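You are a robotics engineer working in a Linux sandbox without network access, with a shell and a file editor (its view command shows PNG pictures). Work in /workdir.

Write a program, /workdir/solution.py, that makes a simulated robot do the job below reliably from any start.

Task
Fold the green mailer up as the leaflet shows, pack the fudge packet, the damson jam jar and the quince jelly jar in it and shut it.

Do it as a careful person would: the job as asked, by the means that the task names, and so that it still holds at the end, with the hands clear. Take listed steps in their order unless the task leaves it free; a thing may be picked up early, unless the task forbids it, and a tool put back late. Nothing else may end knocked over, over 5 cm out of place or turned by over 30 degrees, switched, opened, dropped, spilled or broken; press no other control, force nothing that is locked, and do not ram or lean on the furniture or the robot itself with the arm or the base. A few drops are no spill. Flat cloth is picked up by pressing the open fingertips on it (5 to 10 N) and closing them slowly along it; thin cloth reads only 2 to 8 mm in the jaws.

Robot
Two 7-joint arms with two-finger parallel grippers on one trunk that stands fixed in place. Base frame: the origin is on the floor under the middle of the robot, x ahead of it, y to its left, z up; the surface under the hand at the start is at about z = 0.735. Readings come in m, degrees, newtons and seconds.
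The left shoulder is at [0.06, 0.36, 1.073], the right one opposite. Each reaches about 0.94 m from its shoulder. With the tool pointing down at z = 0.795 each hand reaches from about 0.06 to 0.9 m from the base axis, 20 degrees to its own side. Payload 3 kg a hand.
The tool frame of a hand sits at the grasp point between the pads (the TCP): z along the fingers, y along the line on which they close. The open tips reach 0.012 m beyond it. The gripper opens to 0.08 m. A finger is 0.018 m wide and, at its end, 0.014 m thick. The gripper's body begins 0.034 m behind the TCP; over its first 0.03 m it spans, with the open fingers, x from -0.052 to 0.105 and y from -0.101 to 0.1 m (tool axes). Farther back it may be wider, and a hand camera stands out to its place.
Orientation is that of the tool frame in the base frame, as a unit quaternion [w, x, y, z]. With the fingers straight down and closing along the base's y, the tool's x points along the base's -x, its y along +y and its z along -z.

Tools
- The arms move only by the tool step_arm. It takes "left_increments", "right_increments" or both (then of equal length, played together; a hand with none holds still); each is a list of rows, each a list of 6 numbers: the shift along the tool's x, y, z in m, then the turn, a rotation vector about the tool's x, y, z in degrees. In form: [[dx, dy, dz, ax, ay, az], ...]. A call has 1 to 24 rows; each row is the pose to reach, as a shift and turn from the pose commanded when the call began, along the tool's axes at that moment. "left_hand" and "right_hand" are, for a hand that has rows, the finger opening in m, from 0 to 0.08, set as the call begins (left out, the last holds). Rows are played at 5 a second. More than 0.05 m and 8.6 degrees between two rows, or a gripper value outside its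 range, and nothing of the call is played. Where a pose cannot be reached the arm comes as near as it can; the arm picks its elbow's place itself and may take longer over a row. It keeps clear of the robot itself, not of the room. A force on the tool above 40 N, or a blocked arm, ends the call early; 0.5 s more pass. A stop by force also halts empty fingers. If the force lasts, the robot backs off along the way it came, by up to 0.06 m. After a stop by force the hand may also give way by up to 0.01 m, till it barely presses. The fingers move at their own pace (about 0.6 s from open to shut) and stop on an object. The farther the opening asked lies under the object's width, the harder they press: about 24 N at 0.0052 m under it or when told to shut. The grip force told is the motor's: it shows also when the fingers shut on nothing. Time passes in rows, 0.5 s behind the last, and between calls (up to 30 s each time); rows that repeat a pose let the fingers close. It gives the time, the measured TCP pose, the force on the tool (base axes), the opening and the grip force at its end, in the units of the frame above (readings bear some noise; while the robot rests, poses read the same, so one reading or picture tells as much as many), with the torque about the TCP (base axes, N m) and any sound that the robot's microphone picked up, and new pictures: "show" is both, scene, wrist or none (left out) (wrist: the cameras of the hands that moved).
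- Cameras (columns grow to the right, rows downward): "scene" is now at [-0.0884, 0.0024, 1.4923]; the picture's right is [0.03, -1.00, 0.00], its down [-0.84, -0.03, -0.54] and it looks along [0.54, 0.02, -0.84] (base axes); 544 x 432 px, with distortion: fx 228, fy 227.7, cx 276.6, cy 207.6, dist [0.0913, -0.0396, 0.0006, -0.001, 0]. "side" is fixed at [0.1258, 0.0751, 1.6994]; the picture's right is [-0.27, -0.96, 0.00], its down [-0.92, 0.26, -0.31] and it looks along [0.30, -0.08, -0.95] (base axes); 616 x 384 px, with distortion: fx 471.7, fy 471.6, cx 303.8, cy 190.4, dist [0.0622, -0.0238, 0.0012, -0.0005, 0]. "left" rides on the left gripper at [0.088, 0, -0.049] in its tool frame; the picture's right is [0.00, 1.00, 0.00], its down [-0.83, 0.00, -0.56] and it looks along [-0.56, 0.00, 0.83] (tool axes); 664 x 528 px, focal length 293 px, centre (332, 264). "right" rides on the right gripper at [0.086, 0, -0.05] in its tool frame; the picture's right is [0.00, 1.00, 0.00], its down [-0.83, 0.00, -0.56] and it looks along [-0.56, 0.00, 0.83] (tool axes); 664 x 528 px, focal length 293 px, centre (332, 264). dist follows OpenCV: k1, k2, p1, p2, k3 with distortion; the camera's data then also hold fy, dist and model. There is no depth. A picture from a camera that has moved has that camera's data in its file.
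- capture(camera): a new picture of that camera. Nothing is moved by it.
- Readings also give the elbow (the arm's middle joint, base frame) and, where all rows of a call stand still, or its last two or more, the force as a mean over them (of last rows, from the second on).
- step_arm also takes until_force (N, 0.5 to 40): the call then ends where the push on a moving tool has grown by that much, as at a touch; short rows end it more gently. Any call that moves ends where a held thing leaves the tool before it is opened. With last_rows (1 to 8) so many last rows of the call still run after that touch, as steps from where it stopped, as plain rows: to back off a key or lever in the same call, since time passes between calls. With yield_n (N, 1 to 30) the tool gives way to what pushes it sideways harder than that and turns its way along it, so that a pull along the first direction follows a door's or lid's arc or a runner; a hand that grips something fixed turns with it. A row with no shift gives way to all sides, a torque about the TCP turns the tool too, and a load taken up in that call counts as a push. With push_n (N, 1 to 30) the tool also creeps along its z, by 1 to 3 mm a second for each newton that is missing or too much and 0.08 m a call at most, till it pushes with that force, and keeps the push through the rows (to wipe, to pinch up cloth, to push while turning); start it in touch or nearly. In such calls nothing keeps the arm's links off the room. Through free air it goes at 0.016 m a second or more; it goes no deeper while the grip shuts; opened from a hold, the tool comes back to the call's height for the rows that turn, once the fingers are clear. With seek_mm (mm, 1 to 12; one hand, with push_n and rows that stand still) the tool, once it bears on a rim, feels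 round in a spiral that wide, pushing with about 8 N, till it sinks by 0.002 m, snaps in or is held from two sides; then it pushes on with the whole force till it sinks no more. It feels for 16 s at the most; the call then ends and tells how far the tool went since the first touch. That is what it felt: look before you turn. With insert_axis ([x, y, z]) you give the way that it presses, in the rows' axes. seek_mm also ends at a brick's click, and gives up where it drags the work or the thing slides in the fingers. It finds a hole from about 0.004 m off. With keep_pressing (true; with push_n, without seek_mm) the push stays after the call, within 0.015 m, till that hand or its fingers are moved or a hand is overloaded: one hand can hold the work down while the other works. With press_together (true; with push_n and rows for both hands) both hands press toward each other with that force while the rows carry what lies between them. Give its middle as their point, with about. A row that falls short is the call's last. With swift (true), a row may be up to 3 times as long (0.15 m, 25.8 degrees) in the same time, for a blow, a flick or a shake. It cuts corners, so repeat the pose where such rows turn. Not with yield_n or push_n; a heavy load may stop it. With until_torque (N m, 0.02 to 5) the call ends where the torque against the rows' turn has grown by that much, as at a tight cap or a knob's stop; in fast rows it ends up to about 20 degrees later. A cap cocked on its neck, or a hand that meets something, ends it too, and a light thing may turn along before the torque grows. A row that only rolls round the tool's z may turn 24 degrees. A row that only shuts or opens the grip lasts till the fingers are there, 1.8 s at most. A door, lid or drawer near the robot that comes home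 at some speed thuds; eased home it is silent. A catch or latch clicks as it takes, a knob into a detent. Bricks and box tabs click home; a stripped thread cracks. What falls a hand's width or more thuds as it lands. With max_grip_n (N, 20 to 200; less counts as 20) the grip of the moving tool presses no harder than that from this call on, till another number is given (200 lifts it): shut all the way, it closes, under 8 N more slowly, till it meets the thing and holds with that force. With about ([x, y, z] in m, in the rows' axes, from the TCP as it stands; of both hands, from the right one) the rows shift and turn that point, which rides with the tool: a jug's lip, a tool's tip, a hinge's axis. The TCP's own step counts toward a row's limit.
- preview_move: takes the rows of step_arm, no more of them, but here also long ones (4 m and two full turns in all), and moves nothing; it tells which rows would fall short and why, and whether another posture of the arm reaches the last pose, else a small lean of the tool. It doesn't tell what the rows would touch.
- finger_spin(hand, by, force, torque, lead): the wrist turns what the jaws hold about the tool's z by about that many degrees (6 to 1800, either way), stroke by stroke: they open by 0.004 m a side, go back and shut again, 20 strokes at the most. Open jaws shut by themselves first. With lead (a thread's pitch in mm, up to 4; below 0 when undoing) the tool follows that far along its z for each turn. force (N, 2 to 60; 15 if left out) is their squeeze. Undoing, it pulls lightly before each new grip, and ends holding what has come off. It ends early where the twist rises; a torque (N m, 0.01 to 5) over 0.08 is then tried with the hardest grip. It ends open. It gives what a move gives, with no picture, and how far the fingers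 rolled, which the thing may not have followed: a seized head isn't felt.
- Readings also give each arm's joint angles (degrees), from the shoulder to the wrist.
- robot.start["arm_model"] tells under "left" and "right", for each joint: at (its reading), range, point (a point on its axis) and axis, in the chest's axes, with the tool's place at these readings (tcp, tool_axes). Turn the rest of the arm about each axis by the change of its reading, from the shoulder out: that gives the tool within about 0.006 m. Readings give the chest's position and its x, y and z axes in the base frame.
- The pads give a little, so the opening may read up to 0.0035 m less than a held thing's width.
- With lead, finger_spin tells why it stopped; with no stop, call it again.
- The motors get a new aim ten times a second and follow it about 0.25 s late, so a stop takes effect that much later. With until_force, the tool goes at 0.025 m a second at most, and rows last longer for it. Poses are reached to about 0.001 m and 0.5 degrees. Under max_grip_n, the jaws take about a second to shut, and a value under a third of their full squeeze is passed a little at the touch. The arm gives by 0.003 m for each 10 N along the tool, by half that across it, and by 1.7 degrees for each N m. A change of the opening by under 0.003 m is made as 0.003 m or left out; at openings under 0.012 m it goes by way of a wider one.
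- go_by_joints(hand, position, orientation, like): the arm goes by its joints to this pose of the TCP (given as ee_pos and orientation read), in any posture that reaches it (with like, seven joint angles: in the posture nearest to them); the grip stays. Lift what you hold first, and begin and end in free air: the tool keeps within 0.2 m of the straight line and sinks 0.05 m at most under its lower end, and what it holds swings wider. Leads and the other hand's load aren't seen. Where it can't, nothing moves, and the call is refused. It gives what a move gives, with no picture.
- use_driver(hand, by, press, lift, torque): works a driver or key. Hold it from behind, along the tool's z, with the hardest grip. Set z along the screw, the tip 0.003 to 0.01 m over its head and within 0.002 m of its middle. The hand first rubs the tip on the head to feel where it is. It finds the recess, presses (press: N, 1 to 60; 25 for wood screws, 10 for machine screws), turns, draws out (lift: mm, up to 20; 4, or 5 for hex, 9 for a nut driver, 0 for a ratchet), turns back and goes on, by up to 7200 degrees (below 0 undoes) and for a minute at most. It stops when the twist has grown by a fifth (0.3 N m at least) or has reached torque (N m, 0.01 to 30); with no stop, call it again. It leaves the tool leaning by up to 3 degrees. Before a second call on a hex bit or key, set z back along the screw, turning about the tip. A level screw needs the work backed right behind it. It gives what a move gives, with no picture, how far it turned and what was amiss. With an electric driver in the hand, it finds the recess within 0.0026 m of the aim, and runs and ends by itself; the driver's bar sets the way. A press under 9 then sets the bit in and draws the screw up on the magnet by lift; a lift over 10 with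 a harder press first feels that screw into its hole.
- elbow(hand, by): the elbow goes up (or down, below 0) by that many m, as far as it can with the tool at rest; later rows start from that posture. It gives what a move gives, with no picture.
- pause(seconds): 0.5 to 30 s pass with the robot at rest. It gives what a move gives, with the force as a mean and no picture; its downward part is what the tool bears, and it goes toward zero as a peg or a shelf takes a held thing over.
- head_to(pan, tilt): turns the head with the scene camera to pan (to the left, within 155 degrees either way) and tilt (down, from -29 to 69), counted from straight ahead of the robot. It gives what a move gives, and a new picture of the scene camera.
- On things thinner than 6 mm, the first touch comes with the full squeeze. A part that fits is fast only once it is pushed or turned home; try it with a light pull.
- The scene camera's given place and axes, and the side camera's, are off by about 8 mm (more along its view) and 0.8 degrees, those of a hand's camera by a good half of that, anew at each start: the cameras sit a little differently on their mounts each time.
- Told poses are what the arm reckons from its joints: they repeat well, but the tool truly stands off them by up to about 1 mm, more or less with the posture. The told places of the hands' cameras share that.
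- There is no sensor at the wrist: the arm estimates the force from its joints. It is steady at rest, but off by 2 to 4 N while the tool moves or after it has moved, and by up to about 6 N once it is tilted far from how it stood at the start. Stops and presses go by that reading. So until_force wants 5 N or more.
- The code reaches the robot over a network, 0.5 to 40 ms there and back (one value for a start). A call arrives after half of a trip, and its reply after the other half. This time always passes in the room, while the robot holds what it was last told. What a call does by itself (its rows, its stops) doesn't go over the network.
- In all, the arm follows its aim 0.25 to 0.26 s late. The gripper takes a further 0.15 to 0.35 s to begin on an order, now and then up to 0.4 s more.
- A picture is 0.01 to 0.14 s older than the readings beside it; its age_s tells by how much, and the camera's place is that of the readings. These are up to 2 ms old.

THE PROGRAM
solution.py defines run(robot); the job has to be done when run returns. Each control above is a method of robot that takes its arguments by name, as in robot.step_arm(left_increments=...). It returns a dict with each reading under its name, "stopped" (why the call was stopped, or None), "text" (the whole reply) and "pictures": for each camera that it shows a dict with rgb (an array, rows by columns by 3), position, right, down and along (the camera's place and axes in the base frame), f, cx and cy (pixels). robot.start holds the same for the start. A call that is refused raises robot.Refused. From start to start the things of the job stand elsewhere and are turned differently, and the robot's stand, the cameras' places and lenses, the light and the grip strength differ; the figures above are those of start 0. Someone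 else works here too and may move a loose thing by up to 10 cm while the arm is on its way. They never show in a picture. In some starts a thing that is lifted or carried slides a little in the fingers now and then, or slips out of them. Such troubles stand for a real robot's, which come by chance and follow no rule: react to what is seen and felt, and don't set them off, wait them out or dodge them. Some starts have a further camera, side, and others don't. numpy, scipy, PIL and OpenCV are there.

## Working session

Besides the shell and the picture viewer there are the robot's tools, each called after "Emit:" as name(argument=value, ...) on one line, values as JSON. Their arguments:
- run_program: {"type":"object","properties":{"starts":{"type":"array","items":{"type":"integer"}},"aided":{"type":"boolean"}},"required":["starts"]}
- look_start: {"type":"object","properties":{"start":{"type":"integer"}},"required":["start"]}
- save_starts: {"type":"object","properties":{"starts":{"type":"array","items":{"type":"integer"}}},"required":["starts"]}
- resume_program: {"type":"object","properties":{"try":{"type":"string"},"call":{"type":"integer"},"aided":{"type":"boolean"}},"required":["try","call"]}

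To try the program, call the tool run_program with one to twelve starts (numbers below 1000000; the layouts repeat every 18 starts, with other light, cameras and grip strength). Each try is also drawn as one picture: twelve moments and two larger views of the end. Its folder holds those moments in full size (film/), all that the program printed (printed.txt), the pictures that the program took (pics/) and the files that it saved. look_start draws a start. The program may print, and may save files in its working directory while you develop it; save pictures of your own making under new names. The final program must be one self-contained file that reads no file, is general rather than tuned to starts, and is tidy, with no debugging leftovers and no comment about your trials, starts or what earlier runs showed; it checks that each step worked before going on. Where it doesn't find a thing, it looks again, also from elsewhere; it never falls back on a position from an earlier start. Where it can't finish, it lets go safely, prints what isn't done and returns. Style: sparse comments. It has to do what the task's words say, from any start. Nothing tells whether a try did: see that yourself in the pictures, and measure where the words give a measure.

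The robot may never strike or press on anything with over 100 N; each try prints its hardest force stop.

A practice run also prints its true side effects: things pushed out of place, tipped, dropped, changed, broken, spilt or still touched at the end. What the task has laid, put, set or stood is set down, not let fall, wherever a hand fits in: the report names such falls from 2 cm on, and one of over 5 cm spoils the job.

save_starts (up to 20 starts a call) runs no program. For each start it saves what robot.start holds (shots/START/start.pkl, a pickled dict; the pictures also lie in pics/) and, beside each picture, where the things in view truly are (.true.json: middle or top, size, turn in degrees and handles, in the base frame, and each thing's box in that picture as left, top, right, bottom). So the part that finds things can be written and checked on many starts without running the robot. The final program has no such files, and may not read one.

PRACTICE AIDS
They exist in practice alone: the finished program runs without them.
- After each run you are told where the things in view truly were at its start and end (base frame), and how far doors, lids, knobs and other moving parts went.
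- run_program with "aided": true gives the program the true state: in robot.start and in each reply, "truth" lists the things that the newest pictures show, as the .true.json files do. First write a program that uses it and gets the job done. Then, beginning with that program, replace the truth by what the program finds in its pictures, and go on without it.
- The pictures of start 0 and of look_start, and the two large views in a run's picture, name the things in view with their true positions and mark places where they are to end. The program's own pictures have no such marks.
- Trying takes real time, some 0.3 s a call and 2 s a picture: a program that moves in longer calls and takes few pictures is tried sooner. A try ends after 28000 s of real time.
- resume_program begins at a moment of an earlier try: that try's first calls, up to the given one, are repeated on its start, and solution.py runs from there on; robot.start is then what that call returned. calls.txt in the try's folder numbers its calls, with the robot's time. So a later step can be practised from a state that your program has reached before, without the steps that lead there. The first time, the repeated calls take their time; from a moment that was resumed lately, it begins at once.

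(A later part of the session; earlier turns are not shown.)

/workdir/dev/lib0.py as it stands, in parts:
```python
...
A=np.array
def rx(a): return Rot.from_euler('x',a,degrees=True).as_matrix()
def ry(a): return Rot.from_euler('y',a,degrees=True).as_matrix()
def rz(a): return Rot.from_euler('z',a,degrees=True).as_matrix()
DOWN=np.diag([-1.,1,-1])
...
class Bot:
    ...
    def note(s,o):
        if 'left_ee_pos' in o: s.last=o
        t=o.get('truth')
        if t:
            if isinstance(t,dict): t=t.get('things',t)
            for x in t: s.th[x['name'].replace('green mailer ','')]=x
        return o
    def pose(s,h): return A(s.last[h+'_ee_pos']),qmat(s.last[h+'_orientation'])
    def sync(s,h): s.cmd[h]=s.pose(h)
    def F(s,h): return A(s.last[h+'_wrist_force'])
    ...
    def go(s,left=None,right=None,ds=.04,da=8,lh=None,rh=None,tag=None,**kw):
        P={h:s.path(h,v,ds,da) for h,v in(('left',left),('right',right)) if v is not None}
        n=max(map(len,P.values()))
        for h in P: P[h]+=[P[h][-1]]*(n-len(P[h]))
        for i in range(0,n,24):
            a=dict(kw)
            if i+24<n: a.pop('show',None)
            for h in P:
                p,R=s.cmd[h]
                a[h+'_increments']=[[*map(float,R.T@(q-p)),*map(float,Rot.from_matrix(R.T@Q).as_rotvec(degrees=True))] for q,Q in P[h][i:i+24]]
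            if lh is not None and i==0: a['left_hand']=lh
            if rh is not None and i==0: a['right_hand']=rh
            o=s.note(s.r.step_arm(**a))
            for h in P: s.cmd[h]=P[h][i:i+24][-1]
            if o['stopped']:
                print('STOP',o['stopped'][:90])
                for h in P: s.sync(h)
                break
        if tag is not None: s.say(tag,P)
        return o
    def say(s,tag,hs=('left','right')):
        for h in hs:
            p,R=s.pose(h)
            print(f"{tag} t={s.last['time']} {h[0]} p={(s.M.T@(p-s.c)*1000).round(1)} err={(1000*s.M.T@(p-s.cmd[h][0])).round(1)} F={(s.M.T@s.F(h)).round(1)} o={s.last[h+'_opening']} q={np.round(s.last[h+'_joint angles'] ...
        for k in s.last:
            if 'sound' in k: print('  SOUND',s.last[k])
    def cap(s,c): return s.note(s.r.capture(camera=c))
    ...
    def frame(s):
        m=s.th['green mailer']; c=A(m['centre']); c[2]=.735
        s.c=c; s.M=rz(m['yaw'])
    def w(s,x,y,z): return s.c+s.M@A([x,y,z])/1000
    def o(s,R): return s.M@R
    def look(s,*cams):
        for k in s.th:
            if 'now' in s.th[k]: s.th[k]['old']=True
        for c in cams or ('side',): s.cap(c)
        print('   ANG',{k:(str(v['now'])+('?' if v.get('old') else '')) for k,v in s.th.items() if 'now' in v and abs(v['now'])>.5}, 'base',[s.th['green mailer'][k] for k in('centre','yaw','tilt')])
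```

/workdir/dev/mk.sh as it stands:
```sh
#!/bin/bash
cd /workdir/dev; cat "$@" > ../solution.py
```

Emit:
run_program(starts=[2], aided=true)

```text
start 2: the program ran to its end; ended at 21 s after 17 calls; force stops 0; side effects: treat box lid is still touched; picture: runs/005_start2/film.png
truly, at the start (base frame, m): green mailer middle [0.464, -0.002, 0.736], turned -85.0 degrees; fudge packet middle [0.624, -0.192, 0.744], turned -12.0 degrees; green mailer inside top [0.468, -0.002, 0.738], turned -85.0 degrees; damson jam jar middle [0.586, 0.19, 0.755], turned -38.0 degrees; quince jelly jar middle [0.36, 0.197, 0.755], turned 64.0 degrees; green mailer left inner wall middle [0.448, 0.188, 0.736], turned to -0.0 degrees (shut 90.0, open 0.0); green mailer left wall top middle [0.451, 0.155, 0.736], turned to -0.0 degrees (shut 90.0, open 0.0); green mailer left outer wall middle [0.454, 0.12, 0.736], turned to -0.0 degrees (shut 90.0, open 0.0); green mailer left back ear middle [0.534, 0.113, 0.736], turned to 0.0 degrees (shut 90.0, open 0.0); green mailer right inner wall middle [0.481, -0.193, 0.736], turned to -0.0 degrees (shut 90.0, open 0.0); green mailer right wall top middle [0.478, -0.159, 0.736], turned to -0.0 degrees (shut 90.0, open 0.0); green mailer left front ear middle [0.376, 0.099, 0.736], turned to -0.0 degrees (shut 90.0, open 0.0); green mailer right outer wall middle [0.475, -0.124, 0.736], turned to -0.0 degrees (shut 90.0, open 0.0); green mailer right back ear middle [0.553, -0.104, 0.736], turned to 0.0 degrees (shut 90.0, open 0.0); green mailer left lid wing middle [0.614, 0.114, 0.736], turned to 0.0 degrees (shut 90.0, open 0.0); green mailer right front ear middle [0.395, -0.118, 0.736], turned to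 -0.0 degrees (shut 90.0, open 0.0)
truly, at the end (base frame, m): green mailer middle [0.469, -0.002, 0.737], turned -85.0 degrees; fudge packet middle [0.624, -0.192, 0.744], turned -12.0 degrees; green mailer inside top [0.473, -0.002, 0.738], turned -85.0 degrees; damson jam jar middle [0.586, 0.19, 0.755], turned -38.0 degrees; quince jelly jar middle [0.36, 0.197, 0.755], turned 64.0 degrees; green mailer lid middle [0.628, 0.012, 0.736], turned to 0.0 degrees (shut 90.0, open 0.0); green mailer front wall middle [0.389, -0.009, 0.737], turned to -0.0 degrees (shut 90.0, open 0.0); green mailer back wall middle [0.549, 0.005, 0.736], turned to 0.0 degrees (shut 90.0, open 0.0); green mailer tuck flap middle [0.703, 0.019, 0.737], turned to 0.0 degrees (shut 90.0, open 0.0); green mailer right front ear middle [0.4, -0.118, 0.737], turned to 0.0 degrees (shut 90.0, open 0.0); green mailer right lid wing middle [0.637, -0.09, 0.737], turned to 0.0 degrees (shut 90.0, open 0.0); green mailer left lid wing middle [0.618, 0.114, 0.737], turned to 0.0 degrees (shut 90.0, open 0.0); green mailer right back ear middle [0.557, -0.103, 0.737], turned to 0.0 degrees (shut 90.0, open 0.0); green mailer left back ear middle [0.538, 0.113, 0.737], turned to 0.0 degrees (shut 90.0, open 0.0); green mailer left front ear middle [0.381, 0.099, 0.737], turned to 0.0 degrees (shut 90.0, open 0.0); green mailer right outer wall middle [0.48, -0.124, 0.737], turned to 0.0 degrees (shut 90.0, open 0.0)
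truly, parts that move: green mailer left inner wall turns from 90 (shut) to 0 (open) degrees: -0 at the start, -0 to -0 on the way, -0 at the end; green mailer left wall top turns from 90 (shut) to 0 (open) degrees: -0 at the start, -0 to -0 on the way, -0 at the end; green mailer left outer wall turns from 90 (shut) to 0 (open) degrees: -0 at the start, -0 to -0 on the way, -0 at the end; green mailer left back ear turns from 90 (shut) to 0 (open) degrees: 0 at the start, 0 to 0 on the way, 0 at the end; green mailer right inner wall turns from 90 (shut) to 0 (open) degrees: -0 at the start, -0 to -0 on the way, -0 at the end; green mailer right wall top turns from 90 (shut) to 0 (open) degrees: -0 at the start, -0 to -0 on the way, -0 at the end; green mailer left front ear turns from 90 (shut) to 0 (open) degrees: -0 at the start, -0 to -0 on the way, 0 at the end; green mailer right outer wall turns from 90 (shut) to 0 (open) degrees: -0 at the start, -0 to -0 on the way, 0 at the end
STOP stopped in row 12 (left hand): the force on the tool changed by as much as was asked; the 
press t=6.7 l p=[  0.9 150.8  15.3] err=[0.3 0.4 6.8] F=[-3.  -2.9 13.8] o=0.08 q=[ 24  47   9 100 -12  34  45]
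STOP stopped in row 12 (right hand): the force on the tool changed by as much as was asked; the
table t=9.6 r p=[  30.8 -126.2   12.3] err=[0. 0. 0.] F=[-0.6  0.4 -0.2] o=0.0 q=[ 36  25   8 147 -25   8  62]
near t=10.3 r p=[  29.9 -122.    12.4] err=[-0.1  0.  -0.2] F=[-0.5 -0.5  0.4] o=0.0 q=[ 35  26   8 147 -24   9  62]
touch t=11.6 r p=[  29.9 -119.9   12.6] err=[-0.1  0.1  0. ] F=[-0.9 -0.7  0.5] o=0.0 q=[ 35  26   8 146 -24   9  61]
touch t=12.6 r p=[  29.6 -118.9   12.4] err=[-0.4  0.1 -0.2] F=[-1.2 -1.   1.1] o=0.0 q=[ 35  26   8 146 -24   9  61]
touch t=13.5 r p=[  29.8 -117.6   12.6] err=[-0.2  0.4  0. ] F=[-1.1 -1.   1.3] o=0.0 q=[ 35  26   8 146 -24   9  61]
touch t=14.4 r p=[  29.7 -116.8   12.5] err=[-0.3  0.2 -0.1] F=[-1.3 -0.5  1.2] o=0.0 q=[ 34  26   8 146 -24   9  61]
touch t=15.4 r p=[  29.9 -115.8   12.7] err=[-0.1  0.2  0.1] F=[-1.2 -0.5  1.4] o=0.0 q=[ 34  26   8 146 -24   9  61]
hold t=15.4 l p=[  1.  150.9  15.5] err=[0.3 0.5 7. ] F=[-1.2  0.5  0.7] o=0.08 q=[ 24  47   9 100 -12  34  45]
lift t=16.7 r p=[  29.9 -115.8   13.5] err=[-0.1  0.2 -0.8] F=[-1.1  0.3  1.2] o=0.0 q=[ 34  26   8 146 -24   9  61]
   ANG {} base [[0.469, -0.002, 0.737], -85.0, 0]
lift t=18.5 r p=[  30.1 -115.9   16.8] err=[ 0.1  0.1 -0.5] F=[-1.3  0.3  1.1] o=0.0 q=[ 34  25   9 146 -24  10  60]
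   ANG {} base [[0.469, -0.002, 0.737], -85.0, 0]
lift t=21.2 r p=[  30.  -113.2   27. ] err=[ 0.   0.8 -0.3] F=[-0.3  1.   0.7] o=0.0 q=[ 32  23  10 147 -23  11  59]
   ANG {} base [[0.469, -0.002, 0.737], -85.0, 0]
```

```bash
cd /workdir/dev; cat > e3.py <<'E'
def run(robot):
    b=Bot(robot); b.frame()
    D=rz(90)@DOWN
    b.go(left=[(b.w(0,150,150),b.o(D)),(b.w(0,150,18),None)],right=[(b.w(30,-125,150),b.o(D)),(b.w(30,-125,17),None)],lh=0.08,rh=0)
    b.go(left=[(b.w(0,150,10),None)],ds=.0005,until_force=5)
    b.go(left=[b.cmd['left']]*8,push_n=15,keep_pressing=True,tag='hold')
    b.go(right=[(b.w(30,-125,8),None)],ds=.0005,until_force=5,tag='table')
    b.say('hold',['left'])
    z=(b.pose('right')[0][2]-.735)*1000
    b.go(right=[(b.w(30,-122,z+.3),None)],tag='near')
    for y in (-120,-119,-118,-117,-116): b.go(right=[(b.w(30,y,z+.3),None)],ds=.0005,tag='touch')
    b.say('hold',['left'])
    b.go(right=[(b.w(30,-116,z+2),None)],ds=.0005,tag='lift'); b.look('right')
    b.go(right=[(b.w(30,-116,z+5),None)],ds=.0005,tag='lift'); b.look('right')
    b.go(right=[(b.w(30,-114,z+15),None)],ds=.001,tag='lift'); b.look('right','side')
    b.say('hold',['left'])
    b.sync('left'); p=b.cmd['left'][0]
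    b.go(left=[(p+[0,0,.02],None)],tag='off')
E
./mk.sh lib0.py e3.py
```

```text
(no output)
```

Emit:
run_program(starts=[2], aided=true)

```text
start 2: the program ran to its end; ended at 23 s after 18 calls; force stops 0; side effects: none; picture: runs/006_start2/film.png
truly, at the start (base frame, m): green mailer middle [0.464, -0.002, 0.736], turned -85.0 degrees; fudge packet middle [0.624, -0.192, 0.744], turned -12.0 degrees; green mailer inside top [0.468, -0.002, 0.738], turned -85.0 degrees; damson jam jar middle [0.586, 0.19, 0.755], turned -38.0 degrees; quince jelly jar middle [0.36, 0.197, 0.755], turned 64.0 degrees; green mailer left inner wall middle [0.448, 0.188, 0.736], turned to -0.0 degrees (shut 90.0, open 0.0); green mailer left wall top middle [0.451, 0.155, 0.736], turned to -0.0 degrees (shut 90.0, open 0.0); green mailer left outer wall middle [0.454, 0.12, 0.736], turned to -0.0 degrees (shut 90.0, open 0.0); green mailer left back ear middle [0.534, 0.113, 0.736], turned to 0.0 degrees (shut 90.0, open 0.0); green mailer right inner wall middle [0.481, -0.193, 0.736], turned to -0.0 degrees (shut 90.0, open 0.0); green mailer right wall top middle [0.478, -0.159, 0.736], turned to -0.0 degrees (shut 90.0, open 0.0); green mailer left front ear middle [0.376, 0.099, 0.736], turned to -0.0 degrees (shut 90.0, open 0.0); green mailer right outer wall middle [0.475, -0.124, 0.736], turned to -0.0 degrees (shut 90.0, open 0.0); green mailer right back ear middle [0.553, -0.104, 0.736], turned to 0.0 degrees (shut 90.0, open 0.0); green mailer left lid wing middle [0.614, 0.114, 0.736], turned to 0.0 degrees (shut 90.0, open 0.0); green mailer right front ear middle [0.395, -0.118, 0.736], turned to -0.0 degrees (shut 90.0, open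 0.0)
truly, at the end (base frame, m): green mailer middle [0.468, -0.003, 0.737], turned -85.0 degrees; fudge packet middle [0.624, -0.192, 0.744], turned -12.0 degrees; green mailer inside top [0.472, -0.003, 0.738], turned -85.0 degrees; damson jam jar middle [0.586, 0.19, 0.755], turned -38.0 degrees; quince jelly jar middle [0.36, 0.197, 0.755], turned 64.0 degrees; green mailer lid middle [0.627, 0.012, 0.737], turned to -0.2 degrees (shut 90.0, open 0.0); green mailer front wall middle [0.388, -0.01, 0.737], turned to 0.1 degrees (shut 90.0, open 0.0); green mailer back wall middle [0.548, 0.004, 0.737], turned to 0.1 degrees (shut 90.0, open 0.0); green mailer tuck flap middle [0.702, 0.019, 0.737], turned to 0.0 degrees (shut 90.0, open 0.0); green mailer right front ear middle [0.4, -0.119, 0.737], turned to -0.0 degrees (shut 90.0, open 0.0); green mailer left lid wing middle [0.617, 0.114, 0.737], turned to 0.0 degrees (shut 90.0, open 0.0); green mailer right lid wing middle [0.636, -0.09, 0.737], turned to 0.0 degrees (shut 90.0, open 0.0); green mailer left back ear middle [0.537, 0.113, 0.737], turned to 0.0 degrees (shut 90.0, open 0.0); green mailer right back ear middle [0.557, -0.104, 0.737], turned to 0.0 degrees (shut 90.0, open 0.0); green mailer left front ear middle [0.379, 0.098, 0.737], turned to -0.0 degrees (shut 90.0, open 0.0); green mailer right outer wall middle [0.479, -0.125, 0.737], turned to 0.0 degrees (shut 90.0, open 0.0)
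truly, parts that move: green mailer left inner wall turns from 90 (shut) to 0 (open) degrees: -0 at the start, -0 to -0 on the way, -0 at the end; green mailer left wall top turns from 90 (shut) to 0 (open) degrees: -0 at the start, -0 to -0 on the way, -0 at the end; green mailer left outer wall turns from 90 (shut) to 0 (open) degrees: -0 at the start, -0 to -0 on the way, -0 at the end; green mailer left back ear turns from 90 (shut) to 0 (open) degrees: 0 at the start, 0 to 0 on the way, 0 at the end; green mailer right inner wall turns from 90 (shut) to 0 (open) degrees: -0 at the start, -0 to -0 on the way, -0 at the end; green mailer right wall top turns from 90 (shut) to 0 (open) degrees: -0 at the start, -0 to -0 on the way, -0 at the end; green mailer left front ear turns from 90 (shut) to 0 (open) degrees: -0 at the start, -0 to -0 on the way, -0 at the end; green mailer right outer wall turns from 90 (shut) to 0 (open) degrees: -0 at the start, -0 to -0 on the way, 0 at the end
STOP stopped in row 6 (left hand): the force on the tool changed by as much as was asked; the c
hold t=6.9 l p=[  1.1 151.   15.3] err=[ 0.4  0.7 -0.2] F=[-2.5 -2.8 14.7] o=0.08 q=[ 24  47   9 100 -12  34  45]
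STOP stopped in row 13 (right hand): the force on the tool changed by as much as was asked; the
table t=9.9 r p=[  30.2 -126.4   12.3] err=[0. 0. 0.] F=[ 0.7 -0.3  3. ] o=0.0 q=[ 36  25   8 147 -24   8  62]
hold t=9.9 l p=[  1.1 151.   15.3] err=[ 0.4  0.7 -0.2] F=[-2.3 -2.7 14.5] o=0.08 q=[ 24  47   9 100 -12  34  45]
near t=10.7 r p=[  29.3 -121.5   12.5] err=[-0.7  0.5 -0.1] F=[-0.3 -0.6  0.7] o=0.0 q=[ 35  26   8 146 -24   9  61]
touch t=12.0 r p=[  29.1 -119.9   13. ] err=[-0.9  0.1  0.4] F=[-0.6 -0.6  0.1] o=0.0 q=[ 35  26   8 146 -24   9  61]
touch t=12.9 r p=[  29.1 -119.6   13. ] err=[-0.9 -0.6  0.4] F=[-0.7 -2.4  0.2] o=0.0 q=[ 35  26   8 146 -24   9  61]
touch t=13.8 r p=[  29.4 -119.    12.9] err=[-0.6 -1.   0.3] F=[-0.3 -4.7  0.6] o=0.0 q=[ 34  26   9 146 -24   9  61]
touch t=14.8 r p=[  29.8 -117.9   12.8] err=[-0.2 -0.9  0.2] F=[-0.9 -5.4  1.4] o=0.0 q=[ 34  26   9 146 -24  10  60]
touch t=15.7 r p=[  29.8 -117.9   12.8] err=[-0.2 -1.9  0.2] F=[-0.6 -5.3  1.2] o=0.0 q=[ 34  26   9 146 -24  10  60]
hold t=15.7 l p=[  1.2 152.6  15.4] err=[ 0.5  2.3 -0.1] F=[-1.5  0.2 15.2] o=0.08 q=[ 24  47   9  99 -12  34  45]
lift t=17.1 r p=[  30.3 -117.5   13.2] err=[ 0.3 -1.5 -1.1] F=[-0.6 -7.1  0.3] o=0.0 q=[ 34  26   9 146 -24  10  60]
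   ANG {} base [[0.467, -0.003, 0.737], -85.0, 0]
lift t=18.8 r p=[  30.2 -117.3   16.8] err=[ 0.2 -1.3 -0.5] F=[ 1.  -5.9  1.3] o=0.0 q=[ 34  25   9 146 -23  10  60]
   ANG {'lid': '0.6', 'back wall': '0.6'} base [[0.467, -0.003, 0.738], -85.0, 1]
lift t=21.6 r p=[  30.4 -116.4   26.3] err=[ 0.4 -2.4 -1. ] F=[ 0.6 -6.9  0.9] o=0.0 q=[ 32  23  11 147 -22  12  59]
   ANG {'lid': '2.0', 'back wall': '2.1'} base [[0.468, -0.003, 0.742], -85.0, 4]
hold t=21.6 l p=[  1.2 153.3  15.3] err=[ 0.5  3.  -0.2] F=[-1.6  0.  16.7] o=0.08 q=[ 24  47   9  99 -12  34  45]
off t=22.5 l p=[ -0.  150.3  26.6] err=[-1.2 -3.  -8.7] F=[ 0.2 -0.9  0.6] o=0.08 q=[ 24  45   9 100 -11  35  44]
```

```bash
cd /workdir/dev; cat >> lib0.py <<'E'
    def loc(s,h): return s.M.T@(s.pose(h)[0]-s.c)*1000
    def hold(s,h,x,y,R,op,n=15,z=3):
        k={h[0]+'h':op}
        s.go(**{h:[(s.w(x,y,z+15),R)]},**k)
        s.go(**{h:[(s.w(x,y,z+8),None)]},ds=.0005,until_force=5)
        s.go(**{h:[s.cmd[h]]*8},push_n=n,keep_pressing=True)
    def off(s,h,up=.03):
        s.sync(h); s.go(**{h:[(s.cmd[h][0]+[0,0,up],None)]}); s.sync(h)
def cs(a): return np.cos(np.radians(a))
def sn(a): return np.sin(np.radians(a))
E
cat > e4.py <<'E'
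def run(robot):
    b=Bot(robot); b.frame()
    D=rz(90)@DOWN
    b.go(left=[(b.w(-120,0,150),b.o(rz(180)@D))],right=[(b.w(50,-125,150),b.o(D)),(b.w(50,-125,17),None)],lh=0.08,rh=0)
    b.hold('left',-120,0,None,.08,20)
    b.go(right=[(b.w(50,-125,8),None)],ds=.0005,until_force=5,tag='table')
    z=b.loc('right')[2]
    b.go(right=[(b.w(50,-122,z+.3),None)])
    b.go(right=[(b.w(50,-117,z+.3),None)],ds=.0007,tag='touch')
    P=lambda a,r=59:(b.w(50,-49-9-r*cs(a),z+.3+63*sn(a)),None)
    b.go(right=[P(a) for a in range(1,16)],tag='lift'); b.look('right','side')
    b.go(right=[P(a) for a in range(16,31,2)],tag='lift'); b.look('right','side')
    b.go(right=[P(a) for a in range(32,61,2)],tag='lift'); b.look('right','side')
    for y in (-75,-60,-45,-30,-15):
        b.go(right=[(b.w(50,y,z+45),None)],ds=.003,tag='push'); b.look('right','side')
        b.go(right=[(b.w(50,-130,z+45),None)],ds=.01); b.look('right','side')
    b.note(robot.pause(seconds=20)); b.look('right','side')
E
./mk.sh lib0.py e4.py
```

```text
(no output)
```

Emit:
run_program(starts=[2], aided=true)

```text
start 2: the program ran to its end; ended at 90 s after 52 calls; force stops 0; side effects: treat box is still touched; treat box left roll is still touched; treat box left inner is still touched; picture: runs/007_start2/film.png
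truly, at the start (base frame, m): green mailer middle [0.464, -0.002, 0.736], turned -85.0 degrees; fudge packet middle [0.624, -0.192, 0.744], turned -12.0 degrees; green mailer inside top [0.468, -0.002, 0.738], turned -85.0 degrees; damson jam jar middle [0.586, 0.19, 0.755], turned -38.0 degrees; quince jelly jar middle [0.36, 0.197, 0.755], turned 64.0 degrees; green mailer left inner wall middle [0.448, 0.188, 0.736], turned to -0.0 degrees (shut 90.0, open 0.0); green mailer left wall top middle [0.451, 0.155, 0.736], turned to -0.0 degrees (shut 90.0, open 0.0); green mailer left outer wall middle [0.454, 0.12, 0.736], turned to -0.0 degrees (shut 90.0, open 0.0); green mailer left back ear middle [0.534, 0.113, 0.736], turned to 0.0 degrees (shut 90.0, open 0.0); green mailer right inner wall middle [0.481, -0.193, 0.736], turned to -0.0 degrees (shut 90.0, open 0.0); green mailer right wall top middle [0.478, -0.159, 0.736], turned to -0.0 degrees (shut 90.0, open 0.0); green mailer left front ear middle [0.376, 0.099, 0.736], turned to -0.0 degrees (shut 90.0, open 0.0); green mailer right outer wall middle [0.475, -0.124, 0.736], turned to -0.0 degrees (shut 90.0, open 0.0); green mailer right back ear middle [0.553, -0.104, 0.736], turned to 0.0 degrees (shut 90.0, open 0.0); green mailer left lid wing middle [0.614, 0.114, 0.736], turned to 0.0 degrees (shut 90.0, open 0.0); green mailer right front ear middle [0.395, -0.118, 0.736], turned to -0.0 degrees (shut 90.0, open 0.0)
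truly, at the end (base frame, m): green mailer middle [0.47, -0.003, 0.736], turned -84.0 degrees; fudge packet middle [0.624, -0.192, 0.744], turned -12.0 degrees; green mailer inside top [0.474, -0.002, 0.738], turned -84.0 degrees; damson jam jar middle [0.586, 0.19, 0.755], turned -38.0 degrees; quince jelly jar middle [0.36, 0.197, 0.755], turned 64.0 degrees; green mailer left outer wall middle [0.456, 0.119, 0.736], turned to -0.0 degrees (shut 90.0, open 0.0); green mailer left wall top middle [0.452, 0.153, 0.736], turned to -0.1 degrees (shut 90.0, open 0.0); green mailer left inner wall middle [0.448, 0.187, 0.736], turned to 0.1 degrees (shut 90.0, open 0.0); green mailer left back ear middle [0.536, 0.114, 0.737], turned to 0.0 degrees (shut 90.0, open 0.0); green mailer left front ear middle [0.379, 0.096, 0.737], turned to -0.0 degrees (shut 90.0, open 0.0); green mailer front wall middle [0.39, -0.012, 0.737], turned to 1.3 degrees (shut 90.0, open 0.0); green mailer right front ear middle [0.404, -0.12, 0.737], turned to -0.0 degrees (shut 90.0, open 0.0); green mailer back wall middle [0.55, 0.006, 0.736], turned to -0.0 degrees (shut 90.0, open 0.0); green mailer left lid wing middle [0.616, 0.117, 0.737], turned to 0.0 degrees (shut 90.0, open 0.0); green mailer right outer wall middle [0.484, -0.125, 0.736], turned to -0.0 degrees (shut 90.0, open 0.0); green mailer right wall top middle [0.488, -0.159, 0.737], turned to 0.0 degrees (shut 90.0, open 0.0)
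truly, parts that move: green mailer left inner wall turns from 90 (shut) to 0 (open) degrees: -0 at the start, -0 to 0.3 on the way, 0.1 at the end; green mailer left wall top turns from 90 (shut) to 0 (open) degrees: -0 at the start, -0.3 to -0 on the way, -0.1 at the end; green mailer left outer wall turns from 90 (shut) to 0 (open) degrees: -0 at the start, -0 to -0 on the way, -0 at the end; green mailer left back ear turns from 90 (shut) to 0 (open) degrees: 0 at the start, 0 to 0 on the way, 0 at the end; green mailer right inner wall turns from 90 (shut) to 0 (open) degrees: -0 at the start, -0 to -0 on the way, -0 at the end; green mailer right wall top turns from 90 (shut) to 0 (open) degrees: -0 at the start, -0 to -0 on the way, 0 at the end; green mailer left front ear turns from 90 (shut) to 0 (open) degrees: -0 at the start, -0 to -0 on the way, -0 at the end; green mailer right outer wall turns from 90 (shut) to 0 (open) degrees: -0 at the start, -0 to -0 on the way, -0 at the end
STOP stopped in row 9 (left hand): the force on the tool changed by as much as was asked; the c
STOP stopped in row 13 (right hand): the force on the tool changed by as much as was asked; the
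table t=13.9 r p=[  50.3 -126.1   12.5] err=[0. 0. 0.] F=[-0.7  0.9  0.4] o=0.0 q=[ 35  24   7 150 -24   7  60]
touch t=16.8 r p=[  50.4 -117.4   12.2] err=[ 0.4 -0.4 -0.6] F=[ 1.2 -1.8 -0.1] o=0.0 q=[ 33  25   7 148 -24   8  59]
lift t=20.3 r p=[  50.1 -114.6   28.9] err=[ 0.1  0.4 -0.2] F=[-0.7 -0.1  0.7] o=0.0 q=[ 31  22  10 149 -22  10  57]
   ANG {'front wall': '1.3'} base [[0.467, -0.003, 0.736], -84.0, 0]
lift t=22.5 r p=[  50.4 -108.9   44.3] err=[0.4 0.2 0. ] F=[0.8 1.  1.1] o=0.0 q=[ 28  19  12 149 -20  13  55]
   ANG {'front wall': '1.3'} base [[0.467, -0.003, 0.736], -84.0, 0]
lift t=26.1 r p=[ 50.6 -87.4  67.3] err=[ 0.6  0.1 -0.1] F=[-0.7 -0.5  0.3] o=0.0 q=[ 24  17  16 148 -16  17  50]
   ANG {'front wall': '1.3'} base [[0.467, -0.003, 0.736], -84.0, 0]
push t=27.9 r p=[ 50.5 -74.8  57.1] err=[ 0.5  0.2 -0.4] F=[-1.5 -0.1  0.7] o=0.0 q=[ 24  19  14 145 -17  17  50]
   ANG {'front wall': '1.3'} base [[0.467, -0.003, 0.736], -84.0, 0]
   ANG {'front wall': '1.3'} base [[0.467, -0.003, 0.736], -84.0, 0]
push t=35.1 r p=[ 50.2 -60.4  57.5] err=[ 0.2 -0.4 -0. ] F=[-0.2  0.7  0.4] o=0.0 q=[ 24  20  14 143 -16  18  48]
   ANG {'front wall': '1.3'} base [[0.467, -0.003, 0.736], -84.0, 0]
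   ANG {'front wall': '1.3'} base [[0.467, -0.003, 0.736], -84.0, 0]
push t=44.0 r p=[ 50.3 -46.   57.1] err=[ 0.3 -1.  -0.4] F=[-0.2 -2.1  1.8] o=0.0 q=[ 24  22  13 141 -16  18  46]
   ANG {'front wall': '1.3'} base [[0.467, -0.003, 0.736], -84.0, 0]
   ANG {'front wall': '1.3'} base [[0.467, -0.003, 0.736], -84.0, 0]
push t=54.4 r p=[ 49.8 -34.5  57.2] err=[-0.2 -4.5 -0.3] F=[  3.3 -12.2   2.2] o=0.0 q=[ 24  22  13 140 -17  18  44]
   ANG {'front wall': '1.3'} base [[0.47, -0.003, 0.737], -84.0, 0]
   ANG {'front wall': '1.3'} base [[0.47, -0.003, 0.736], -84.0, 0]
push t=65.9 r p=[ 49.3 -21.9  57.5] err=[-0.7 -6.9 -0. ] F=[  4.1 -21.5   3.7] o=0.0 q=[ 22  23  13 138 -19  17  44]
   ANG {'front wall': '1.3'} base [[0.472, -0.002, 0.737], -83.0, 0]
   ANG {'front wall': '1.3'} base [[0.47, -0.003, 0.736], -83.0, 0]
   ANG {'front wall': '1.3'} base [[0.47, -0.003, 0.736], -84.0, 0]
```

```bash
cd /workdir/dev; cat > e4.py <<'E'
def run(robot):
    b=Bot(robot); b.frame()
    D=rz(90)@DOWN
    b.go(left=[(b.w(30,30,150),b.o(rx(-25)@rz(180)@D))],right=[(b.w(30,-125,150),b.o(D)),(b.w(30,-125,17),None)],lh=0.0,rh=0)
    b.hold('left',30,30,None,.0,20,z=6); b.say('hold',['left'])
    b.go(right=[(b.w(30,-125,8),None)],ds=.0005,until_force=5,tag='table')
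    z=b.loc('right')[2]
    b.go(right=[(b.w(30,-122,z+.3),None)])
    b.go(right=[(b.w(30,-117,z+.3),None)],ds=.0007,tag='touch')
    P=lambda a,r=59:(b.w(30,-49-9-r*cs(a),z+.3+63*sn(a)),None)
    b.go(right=[P(a) for a in range(1,16)],tag='lift'); b.look('right')
    b.go(right=[P(a) for a in range(16,31,2)],tag='lift'); b.look('right')
    b.go(right=[P(a) for a in range(32,45,2)],tag='lift'); b.look('right')
    b.go(right=[(b.w(30,-140,z+45),None)],ds=.01); b.look('right')
    b.off('left',.1)
    b.go(left=[(b.w(-170,0,100),b.o(ry(-20)@DOWN))],lh=.06)
    b.hold('left',-180,0,None,.06,20,z=6)
    b.go(right=[(b.w(30,-140,z+8),None),(b.w(30,-100,z+8),None),(b.w(30,-80,z+25),None)],ds=.005)
    for y in (-75,-60,-45,-30,-15):
        b.go(right=[(b.w(30,y,z+35),None)],ds=.004,tag='push'); b.look('left')
        b.go(right=[(b.w(30,-100,z+25),None)],ds=.01); b.look('left')
    b.note(robot.pause(seconds=20)); b.look('left','side')
E
./mk.sh lib0.py e4.py
```

```text
(no output)
```

Emit:
run_program(starts=[2], aided=true)

```text
start 2: the program ran to its end; ended at 87 s after 44 calls; force stops 0; side effects: treat box left inner is still touched; picture: runs/008_start2/film.png
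truly, at the start (base frame, m): green mailer middle [0.464, -0.002, 0.736], turned -85.0 degrees; fudge packet middle [0.624, -0.192, 0.744], turned -12.0 degrees; green mailer inside top [0.468, -0.002, 0.738], turned -85.0 degrees; damson jam jar middle [0.586, 0.19, 0.755], turned -38.0 degrees; quince jelly jar middle [0.36, 0.197, 0.755], turned 64.0 degrees; green mailer left inner wall middle [0.448, 0.188, 0.736], turned to -0.0 degrees (shut 90.0, open 0.0); green mailer left wall top middle [0.451, 0.155, 0.736], turned to -0.0 degrees (shut 90.0, open 0.0); green mailer left outer wall middle [0.454, 0.12, 0.736], turned to -0.0 degrees (shut 90.0, open 0.0); green mailer left back ear middle [0.534, 0.113, 0.736], turned to 0.0 degrees (shut 90.0, open 0.0); green mailer right inner wall middle [0.481, -0.193, 0.736], turned to -0.0 degrees (shut 90.0, open 0.0); green mailer right wall top middle [0.478, -0.159, 0.736], turned to -0.0 degrees (shut 90.0, open 0.0); green mailer left front ear middle [0.376, 0.099, 0.736], turned to -0.0 degrees (shut 90.0, open 0.0); green mailer right outer wall middle [0.475, -0.124, 0.736], turned to -0.0 degrees (shut 90.0, open 0.0); green mailer right back ear middle [0.553, -0.104, 0.736], turned to 0.0 degrees (shut 90.0, open 0.0); green mailer left lid wing middle [0.614, 0.114, 0.736], turned to 0.0 degrees (shut 90.0, open 0.0); green mailer right front ear middle [0.395, -0.118, 0.736], turned to -0.0 degrees (shut 90.0, open 0.0)
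truly, at the end (base frame, m): green mailer middle [0.464, -0.003, 0.737], turned -85.0 degrees; fudge packet middle [0.624, -0.192, 0.744], turned -12.0 degrees; green mailer inside top [0.468, -0.002, 0.738], turned -85.0 degrees; damson jam jar middle [0.586, 0.19, 0.755], turned -38.0 degrees; quince jelly jar middle [0.36, 0.197, 0.755], turned 64.0 degrees; green mailer left inner wall middle [0.448, 0.188, 0.736], turned to 0.2 degrees (shut 90.0, open 0.0); green mailer left wall top middle [0.451, 0.154, 0.736], turned to -0.2 degrees (shut 90.0, open 0.0); green mailer front wall middle [0.384, -0.01, 0.737], turned to 0.8 degrees (shut 90.0, open 0.0); green mailer left outer wall middle [0.454, 0.119, 0.737], turned to -0.0 degrees (shut 90.0, open 0.0); green mailer right front ear middle [0.395, -0.118, 0.737], turned to 0.0 degrees (shut 90.0, open 0.0); green mailer left front ear middle [0.376, 0.099, 0.737], turned to -0.0 degrees (shut 90.0, open 0.0); green mailer left back ear middle [0.533, 0.113, 0.737], turned to 0.0 degrees (shut 90.0, open 0.0); green mailer right outer wall middle [0.475, -0.125, 0.737], turned to -0.0 degrees (shut 90.0, open 0.0); green mailer right wall top middle [0.478, -0.159, 0.737], turned to -0.0 degrees (shut 90.0, open 0.0); green mailer left lid wing middle [0.614, 0.113, 0.737], turned to -0.0 degrees (shut 90.0, open 0.0); green mailer back wall middle [0.545, 0.004, 0.737], turned to -0.0 degrees (shut 90.0, open 0.0)
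truly, parts that move: green mailer left inner wall turns from 90 (shut) to 0 (open) degrees: -0 at the start, -0 to 0.2 on the way, 0.2 at the end; green mailer left wall top turns from 90 (shut) to 0 (open) degrees: -0 at the start, -0.2 to -0 on the way, -0.2 at the end; green mailer left outer wall turns from 90 (shut) to 0 (open) degrees: -0 at the start, -0 to -0 on the way, -0 at the end; green mailer left back ear turns from 90 (shut) to 0 (open) degrees: 0 at the start, 0 to 0 on the way, 0 at the end; green mailer right inner wall turns from 90 (shut) to 0 (open) degrees: -0 at the start, -0 to -0 on the way, -0 at the end; green mailer right wall top turns from 90 (shut) to 0 (open) degrees: -0 at the start, -0 to -0 on the way, -0 at the end; green mailer left front ear turns from 90 (shut) to 0 (open) degrees: -0 at the start, -0 to -0 on the way, -0 at the end; green mailer right outer wall turns from 90 (shut) to 0 (open) degrees: -0 at the start, -0 to -0 on the way, -0 at the end
ked; the 
hold t=11.1 l p=[30.4 30.3 17.6] err=[ 0.1 -0.1 -0.4] F=[-3.8  2.  20.2] o=0.0 q=[  24   46   15  101    7   53 -144]
STOP stopped in row 12 (right hand): the force on the tool changed by as much as was asked; the
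table t=13.9 r p=[  30.4 -125.7   12.5] err=[0. 0. 0.] F=[-1.   0.6  1.7] o=0.0 q=[ 35  25   8 147 -24   8  62]
touch t=16.8 r p=[  29.9 -120.3   12.9] err=[-0.1 -3.3  0.1] F=[-0.5 -7.   3. ] o=0.0 q=[ 34  26   9 146 -24   9  60]
lift t=20.3 r p=[  30. -115.   29.] err=[-0.   0.  -0.1] F=[-0.1  0.6  0.7] o=0.0 q=[ 32  23  11 147 -22  11  59]
   ANG {'front wall': '0.8'} base [[0.465, -0.003, 0.736], -85.0, 0]
lift t=22.5 r p=[  30.  -108.7   44. ] err=[ 0.   0.4 -0.3] F=[0.7 0.5 1.3] o=0.0 q=[ 30  21  13 147 -20  14  57]
   ANG {'front wall': '0.8'} base [[0.465, -0.003, 0.736], -85.0, 0]
lift t=24.5 r p=[  30.  -100.9   56.8] err=[ 0.  -0.5  0.2] F=[ 0.1 -0.   0.9] o=0.0 q=[ 28  19  15 146 -18  16  54]
   ANG {'front wall': '0.8'} base [[0.465, -0.003, 0.736], -85.0, 0]
   ANG {'front wall': '0.8'} base [[0.465, -0.003, 0.736], -85.0, 0]
STOP stopped in row 12 (left hand): the force on the tool changed by as much as was asked; the 
push t=42.0 r p=[ 29.8 -75.   47.2] err=[-0.2  0.  -0.3] F=[-1.3  0.5  1.2] o=0.0 q=[ 27  22  14 142 -19  17  53]
   ANG {'front wall': '0.8'} base [[0.464, -0.003, 0.737], -85.0, 0]
   ANG {'front wall': '0.8'} base [[0.464, -0.003, 0.737], -85.0, 0]
push t=46.0 r p=[ 29.9 -59.9  46.7] err=[-0.1  0.1 -0.8] F=[-0.6 -0.4  1.4] o=0.0 q=[ 26  24  14 140 -18  18  51]
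   ANG {'front wall': '0.8'} base [[0.464, -0.003, 0.737], -85.0, 0]
   ANG {'front wall': '0.8'} base [[0.464, -0.003, 0.737], -85.0, 0]
push t=50.9 r p=[ 29.6 -45.1  47.1] err=[-0.4 -0.1 -0.4] F=[-0.8 -0.1  0.6] o=0.0 q=[ 26  25  14 138 -18  19  50]
   ANG {'front wall': '0.8'} base [[0.464, -0.003, 0.737], -85.0, 0]
   ANG {'front wall': '0.8'} base [[0.464, -0.003, 0.737], -85.0, 0]
push t=56.8 r p=[ 30.4 -30.3  47.4] err=[ 0.4 -0.3 -0.1] F=[-0.5  0.1  1.3] o=0.0 q=[ 25  26  13 136 -17  20  48]
   ANG {'front wall': '0.8'} base [[0.464, -0.003, 0.737], -85.0, 0]
   ANG {'front wall': '0.8'} base [[0.464, -0.003, 0.737], -85.0, 0]
push t=64.0 r p=[ 29.7 -15.1  46.6] err=[-0.3 -0.1 -0.9] F=[-0.8 -0.3  1.1] o=0.0 q=[ 23  27  14 133 -18  21  48]
   ANG {'front wall': '0.8'} base [[0.464, -0.003, 0.737], -85.0, 0]
   ANG {'front wall': '0.8'} base [[0.464, -0.003, 0.737], -85.0, 0]
   ANG {'front wall': '0.8'} base [[0.464, -0.003, 0.737], -85.0, 0]
```

```bash
cd /workdir/dev; sed -i "s/print('STOP',o\['stopped'\]\[:90\])/('as was asked' in o['stopped']) or print('STOP',o['stopped'][:120])/" lib0.py; cat > e5.py <<'E'
def run(robot):
    b=Bot(robot); b.frame()
    D=rz(90)@DOWN
    p=A([.42,-.33,.735])
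    b.go(right=[(p+[0,0,.1],DOWN)],rh=0)
    for ax,a in [('y',0),('y',8),('y',16),('y',25),('y',35),('y',45),('y',-16),('x',8),('x',16),('x',24)]:
        R=DOWN@(ry(a) if ax=='y' else rx(a))
        e=12*cs(a)+abs(sn(a))*(9 if ax=='y' else 14)
        b.go(right=[(p+[0,0,.03],R),(p+[0,0,e/1000+.003],R)])
        b.go(right=[(p+[0,0,.005],None)],ds=.0005,until_force=5)
        q,Q=b.pose('right'); print(ax,a,round((q[2]-.735)*1000,2),'box',round(e,2),Q[2].round(3))
    b.go(right=[(p+[0,0,.15],DOWN)],rh=.08)
    T=lambda f:b.o(rx(f)@DOWN)
    b.go(right=[(b.w(30,-75,150),T(2.7)),(b.w(30,-75,18),None)])
    b.go(right=[(b.w(30,-75,8),None)],ds=.0005,until_force=5,tag='touch')
    b.go(right=[b.cmd['right']]*8,push_n=20,keep_pressing=True,tag='press'); print(b.last['right_moment'])
    b.go(right=[b.cmd['right']]*4,rh=.07,tag='close');print(b.last['right_moment'],b.last['right_grip_force'])
    p0,R0=b.cmd['right']; p0=p0-[0,0,.009]; piv=b.w(30,-40,3)-[0,0,.009]
    def P(a):
        Q=b.M@rx(-a)@b.M.T
        return piv+Q@(p0-piv),Q@R0
    b.cmd['right']=(p0,R0)
    for a0,a1,op in((1,5,.067),(6,10,.064),(11,20,.061),(21,30,.058)):
        b.go(right=[P(a) for a in range(a0,a1+1)],rh=op,tag='turn');print(b.last['right_moment'],b.last['right_grip_force']); b.look('right')
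E
./mk.sh lib0.py e5.py
```

```text
(no output)
```

Emit:
run_program(starts=[2], aided=true)

```text
start 2: the program ran to its end; ended at 58 s after 34 calls; force stops 1, the hardest at 43 N; side effects: treat box is still touched; picture: runs/009_start2/film.png
truly, at the start (base frame, m): green mailer middle [0.464, -0.002, 0.736], turned -85.0 degrees; fudge packet middle [0.624, -0.192, 0.744], turned -12.0 degrees; green mailer inside top [0.468, -0.002, 0.738], turned -85.0 degrees; damson jam jar middle [0.586, 0.19, 0.755], turned -38.0 degrees; quince jelly jar middle [0.36, 0.197, 0.755], turned 64.0 degrees; green mailer left inner wall middle [0.448, 0.188, 0.736], turned to -0.0 degrees (shut 90.0, open 0.0); green mailer left wall top middle [0.451, 0.155, 0.736], turned to -0.0 degrees (shut 90.0, open 0.0); green mailer left outer wall middle [0.454, 0.12, 0.736], turned to -0.0 degrees (shut 90.0, open 0.0); green mailer left back ear middle [0.534, 0.113, 0.736], turned to 0.0 degrees (shut 90.0, open 0.0); green mailer right inner wall middle [0.481, -0.193, 0.736], turned to -0.0 degrees (shut 90.0, open 0.0); green mailer right wall top middle [0.478, -0.159, 0.736], turned to -0.0 degrees (shut 90.0, open 0.0); green mailer left front ear middle [0.376, 0.099, 0.736], turned to -0.0 degrees (shut 90.0, open 0.0); green mailer right outer wall middle [0.475, -0.124, 0.736], turned to -0.0 degrees (shut 90.0, open 0.0); green mailer right back ear middle [0.553, -0.104, 0.736], turned to 0.0 degrees (shut 90.0, open 0.0); green mailer left lid wing middle [0.614, 0.114, 0.736], turned to 0.0 degrees (shut 90.0, open 0.0); green mailer right front ear middle [0.395, -0.118, 0.736], turned to -0.0 degrees (shut 90.0, open 0.0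)
truly, at the end (base frame, m): green mailer middle [0.468, -0.002, 0.736], turned -85.0 degrees; fudge packet middle [0.624, -0.192, 0.744], turned -12.0 degrees; green mailer inside top [0.472, -0.001, 0.738], turned -85.0 degrees; damson jam jar middle [0.586, 0.19, 0.755], turned -38.0 degrees; quince jelly jar middle [0.36, 0.197, 0.755], turned 64.0 degrees; green mailer front wall middle [0.388, -0.009, 0.737], turned to 0.1 degrees (shut 90.0, open 0.0); green mailer right front ear middle [0.398, -0.117, 0.737], turned to 0.0 degrees (shut 90.0, open 0.0); green mailer right outer wall middle [0.478, -0.124, 0.737], turned to 0.0 degrees (shut 90.0, open 0.0); green mailer left front ear middle [0.38, 0.1, 0.737], turned to 0.0 degrees (shut 90.0, open 0.0); green mailer right wall top middle [0.481, -0.159, 0.737], turned to 0.0 degrees (shut 90.0, open 0.0); green mailer back wall middle [0.548, 0.005, 0.736], turned to -0.0 degrees (shut 90.0, open 0.0); green mailer right back ear middle [0.556, -0.104, 0.737], turned to 0.0 degrees (shut 90.0, open 0.0); green mailer left outer wall middle [0.457, 0.12, 0.737], turned to 0.0 degrees (shut 90.0, open 0.0); green mailer right inner wall middle [0.484, -0.192, 0.737], turned to 0.0 degrees (shut 90.0, open 0.0); green mailer left wall top middle [0.454, 0.155, 0.737], turned to -0.0 degrees (shut 90.0, open 0.0); green mailer left back ear middle [0.537, 0.113, 0.737], turned to 0.0 degrees (shut 90.0, open 0.0)
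truly, parts that move: green mailer left inner wall turns from 90 (shut) to 0 (open) degrees: -0 at the start, -0 to -0 on the way, -0 at the end; green mailer left wall top turns from 90 (shut) to 0 (open) degrees: -0 at the start, -0 to -0 on the way, -0 at the end; green mailer left outer wall turns from 90 (shut) to 0 (open) degrees: -0 at the start, -0 to -0 on the way, 0 at the end; green mailer left back ear turns from 90 (shut) to 0 (open) degrees: 0 at the start, 0 to 0 on the way, 0 at the end; green mailer right inner wall turns from 90 (shut) to 0 (open) degrees: -0 at the start, -0 to -0 on the way, 0 at the end; green mailer right wall top turns from 90 (shut) to 0 (open) degrees: -0 at the start, -0 to -0 on the way, 0 at the end; green mailer left front ear turns from 90 (shut) to 0 (open) degrees: -0 at the start, -0 to -0 on the way, 0 at the end; green mailer right outer wall turns from 90 (shut) to 0 (open) degrees: -0 at the start, -0 to -0 on the way, 0 at the end
y 0 12.4 box 12.0 [ 0.002  0.    -1.   ]
y 8 13.5 box 13.14 [ 0.136  0.002 -0.991]
y 16 14.4 box 14.02 [ 0.275 -0.005 -0.961]
y 25 15.0 box 14.68 [ 0.427  0.001 -0.904]
y 35 15.3 box 14.99 [ 0.569  0.001 -0.822]
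y 45 15.0 box 14.85 [ 0.707 -0.002 -0.707]
y -16 14.3 box 14.02 [-0.273 -0.001 -0.962]
x 8 13.9 box 13.83 [-0.002 -0.136 -0.991]
x 16 15.8 box 15.39 [-0.    -0.275 -0.961]
x 24 16.7 box 16.66 [-0.    -0.411 -0.912]
touch t=46.7 r p=[ 30.6 -75.1  14.7] err=[0. 0. 0.] F=[-0.7 -0.5  2.9] o=0.08 q=[103  44 -48 136  73  31  79]
press t=48.9 r p=[ 30.6 -75.1  13.7] err=[ 0.  0. -1.] F=[ 1.3 -3.  22.4] o=0.08 q=[103  44 -48 136  73  31  80]
[-0.09, 0.39, 0.05]
close t=50.6 r p=[ 30.4 -75.1  13.7] err=[-0.2 -0.1 -1. ] F=[ 1.2 -3.5 21.5] o=0.0707 q=[103  44 -48 136  73  31  80]
[-0.1, 0.44, 0.03] 3.0
STOP stopped in row 3 (right hand): the force on the tool passed its limit at 43 N (the readings are from after the stop); th
turn t=51.6 r p=[ 30.1 -74.6  13.9] err=[0. 0. 0.] F=[-0.5  1.9  1.7] o=0.0698 q=[103  44 -48 136  73  31  80]
[-0.06, 0.08, 0.0] 0.0
   ANG {} base [[0.469, -0.002, 0.737], -85.0, 0]
turn t=53.1 r p=[ 30.  -70.9  18.6] err=[-0.5  1.6  7. ] F=[-0.5 -1.6 19.6] o=0.0635 q=[ 99  44 -49 133  66  41  83]
[0.12, -0.9, 0.11] 0.2
   ANG {} base [[0.468, -0.002, 0.736], -85.0, 0]
turn t=55.8 r p=[ 30.3 -66.4  24.6] err=[-0.2  2.5  7.6] F=[-0.9 -1.8 21. ] o=0.0595 q=[ 94  44 -50 128  59  53  85]
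[-0.07, -0.91, 0.07] 0.0
   ANG {} base [[0.468, -0.002, 0.736], -85.0, 0]
turn t=58.4 r p=[ 30.3 -61.5  30.4] err=[-0.3  3.   8.7] F=[ 1.4 -2.1 26.9] o=0.0587 q=[ 88  46 -49 121  55  66  86]
[0.15, -0.91, -0.11] 0.1
   ANG {} base [[0.468, -0.002, 0.736], -85.0, 0]
```

```bash
cd /workdir/dev; cat >> lib0.py <<'E'
def brief(b,h,*names):
    for k in b.th: b.th[k]['old']=True
    b.cap(h)
    print(b.loc(h).round(1),'F',(b.M.T@b.F(h)).round(1),{n:str(b.th.get(n,{}).get('now'))+('?' if b.th.get(n,{}).get('old') else '') for n in names},b.th['green mailer']['centre'],b.th['green mailer']['tilt'])
E
cat > e4.py <<'E'
def run(robot):
    b=Bot(robot); b.frame()
    D=rz(90)@DOWN
    b.go(left=[(b.w(30,30,150),b.o(rx(-25)@rz(180)@D))],right=[(b.w(30,-125,150),b.o(D)),(b.w(30,-125,17),None)],lh=0.0,rh=0)
    b.hold('left',30,30,None,.0,25,z=6); b.say('hold',['left'])
    b.go(right=[(b.w(30,-125,8),None)],ds=.0005,until_force=5,tag='table')
    z=b.loc('right')[2]
    for y in (-117,-114):
        b.go(right=[(b.w(30,-124,z+.3),None)])
        b.go(right=[(b.w(30,y,z+.3),None)],ds=.0007,tag='touch')
        for dz in (1,2,3,4,6,9):
            b.go(right=[(b.w(30,y,z+.3+dz),None)],ds=.001); brief(b,'right','front wall')
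        b.go(right=[(b.w(30,-124,z+9),None)]);brief(b,'right','front wall')
E
./mk.sh lib0.py e4.py
```

```text
(no output)
```

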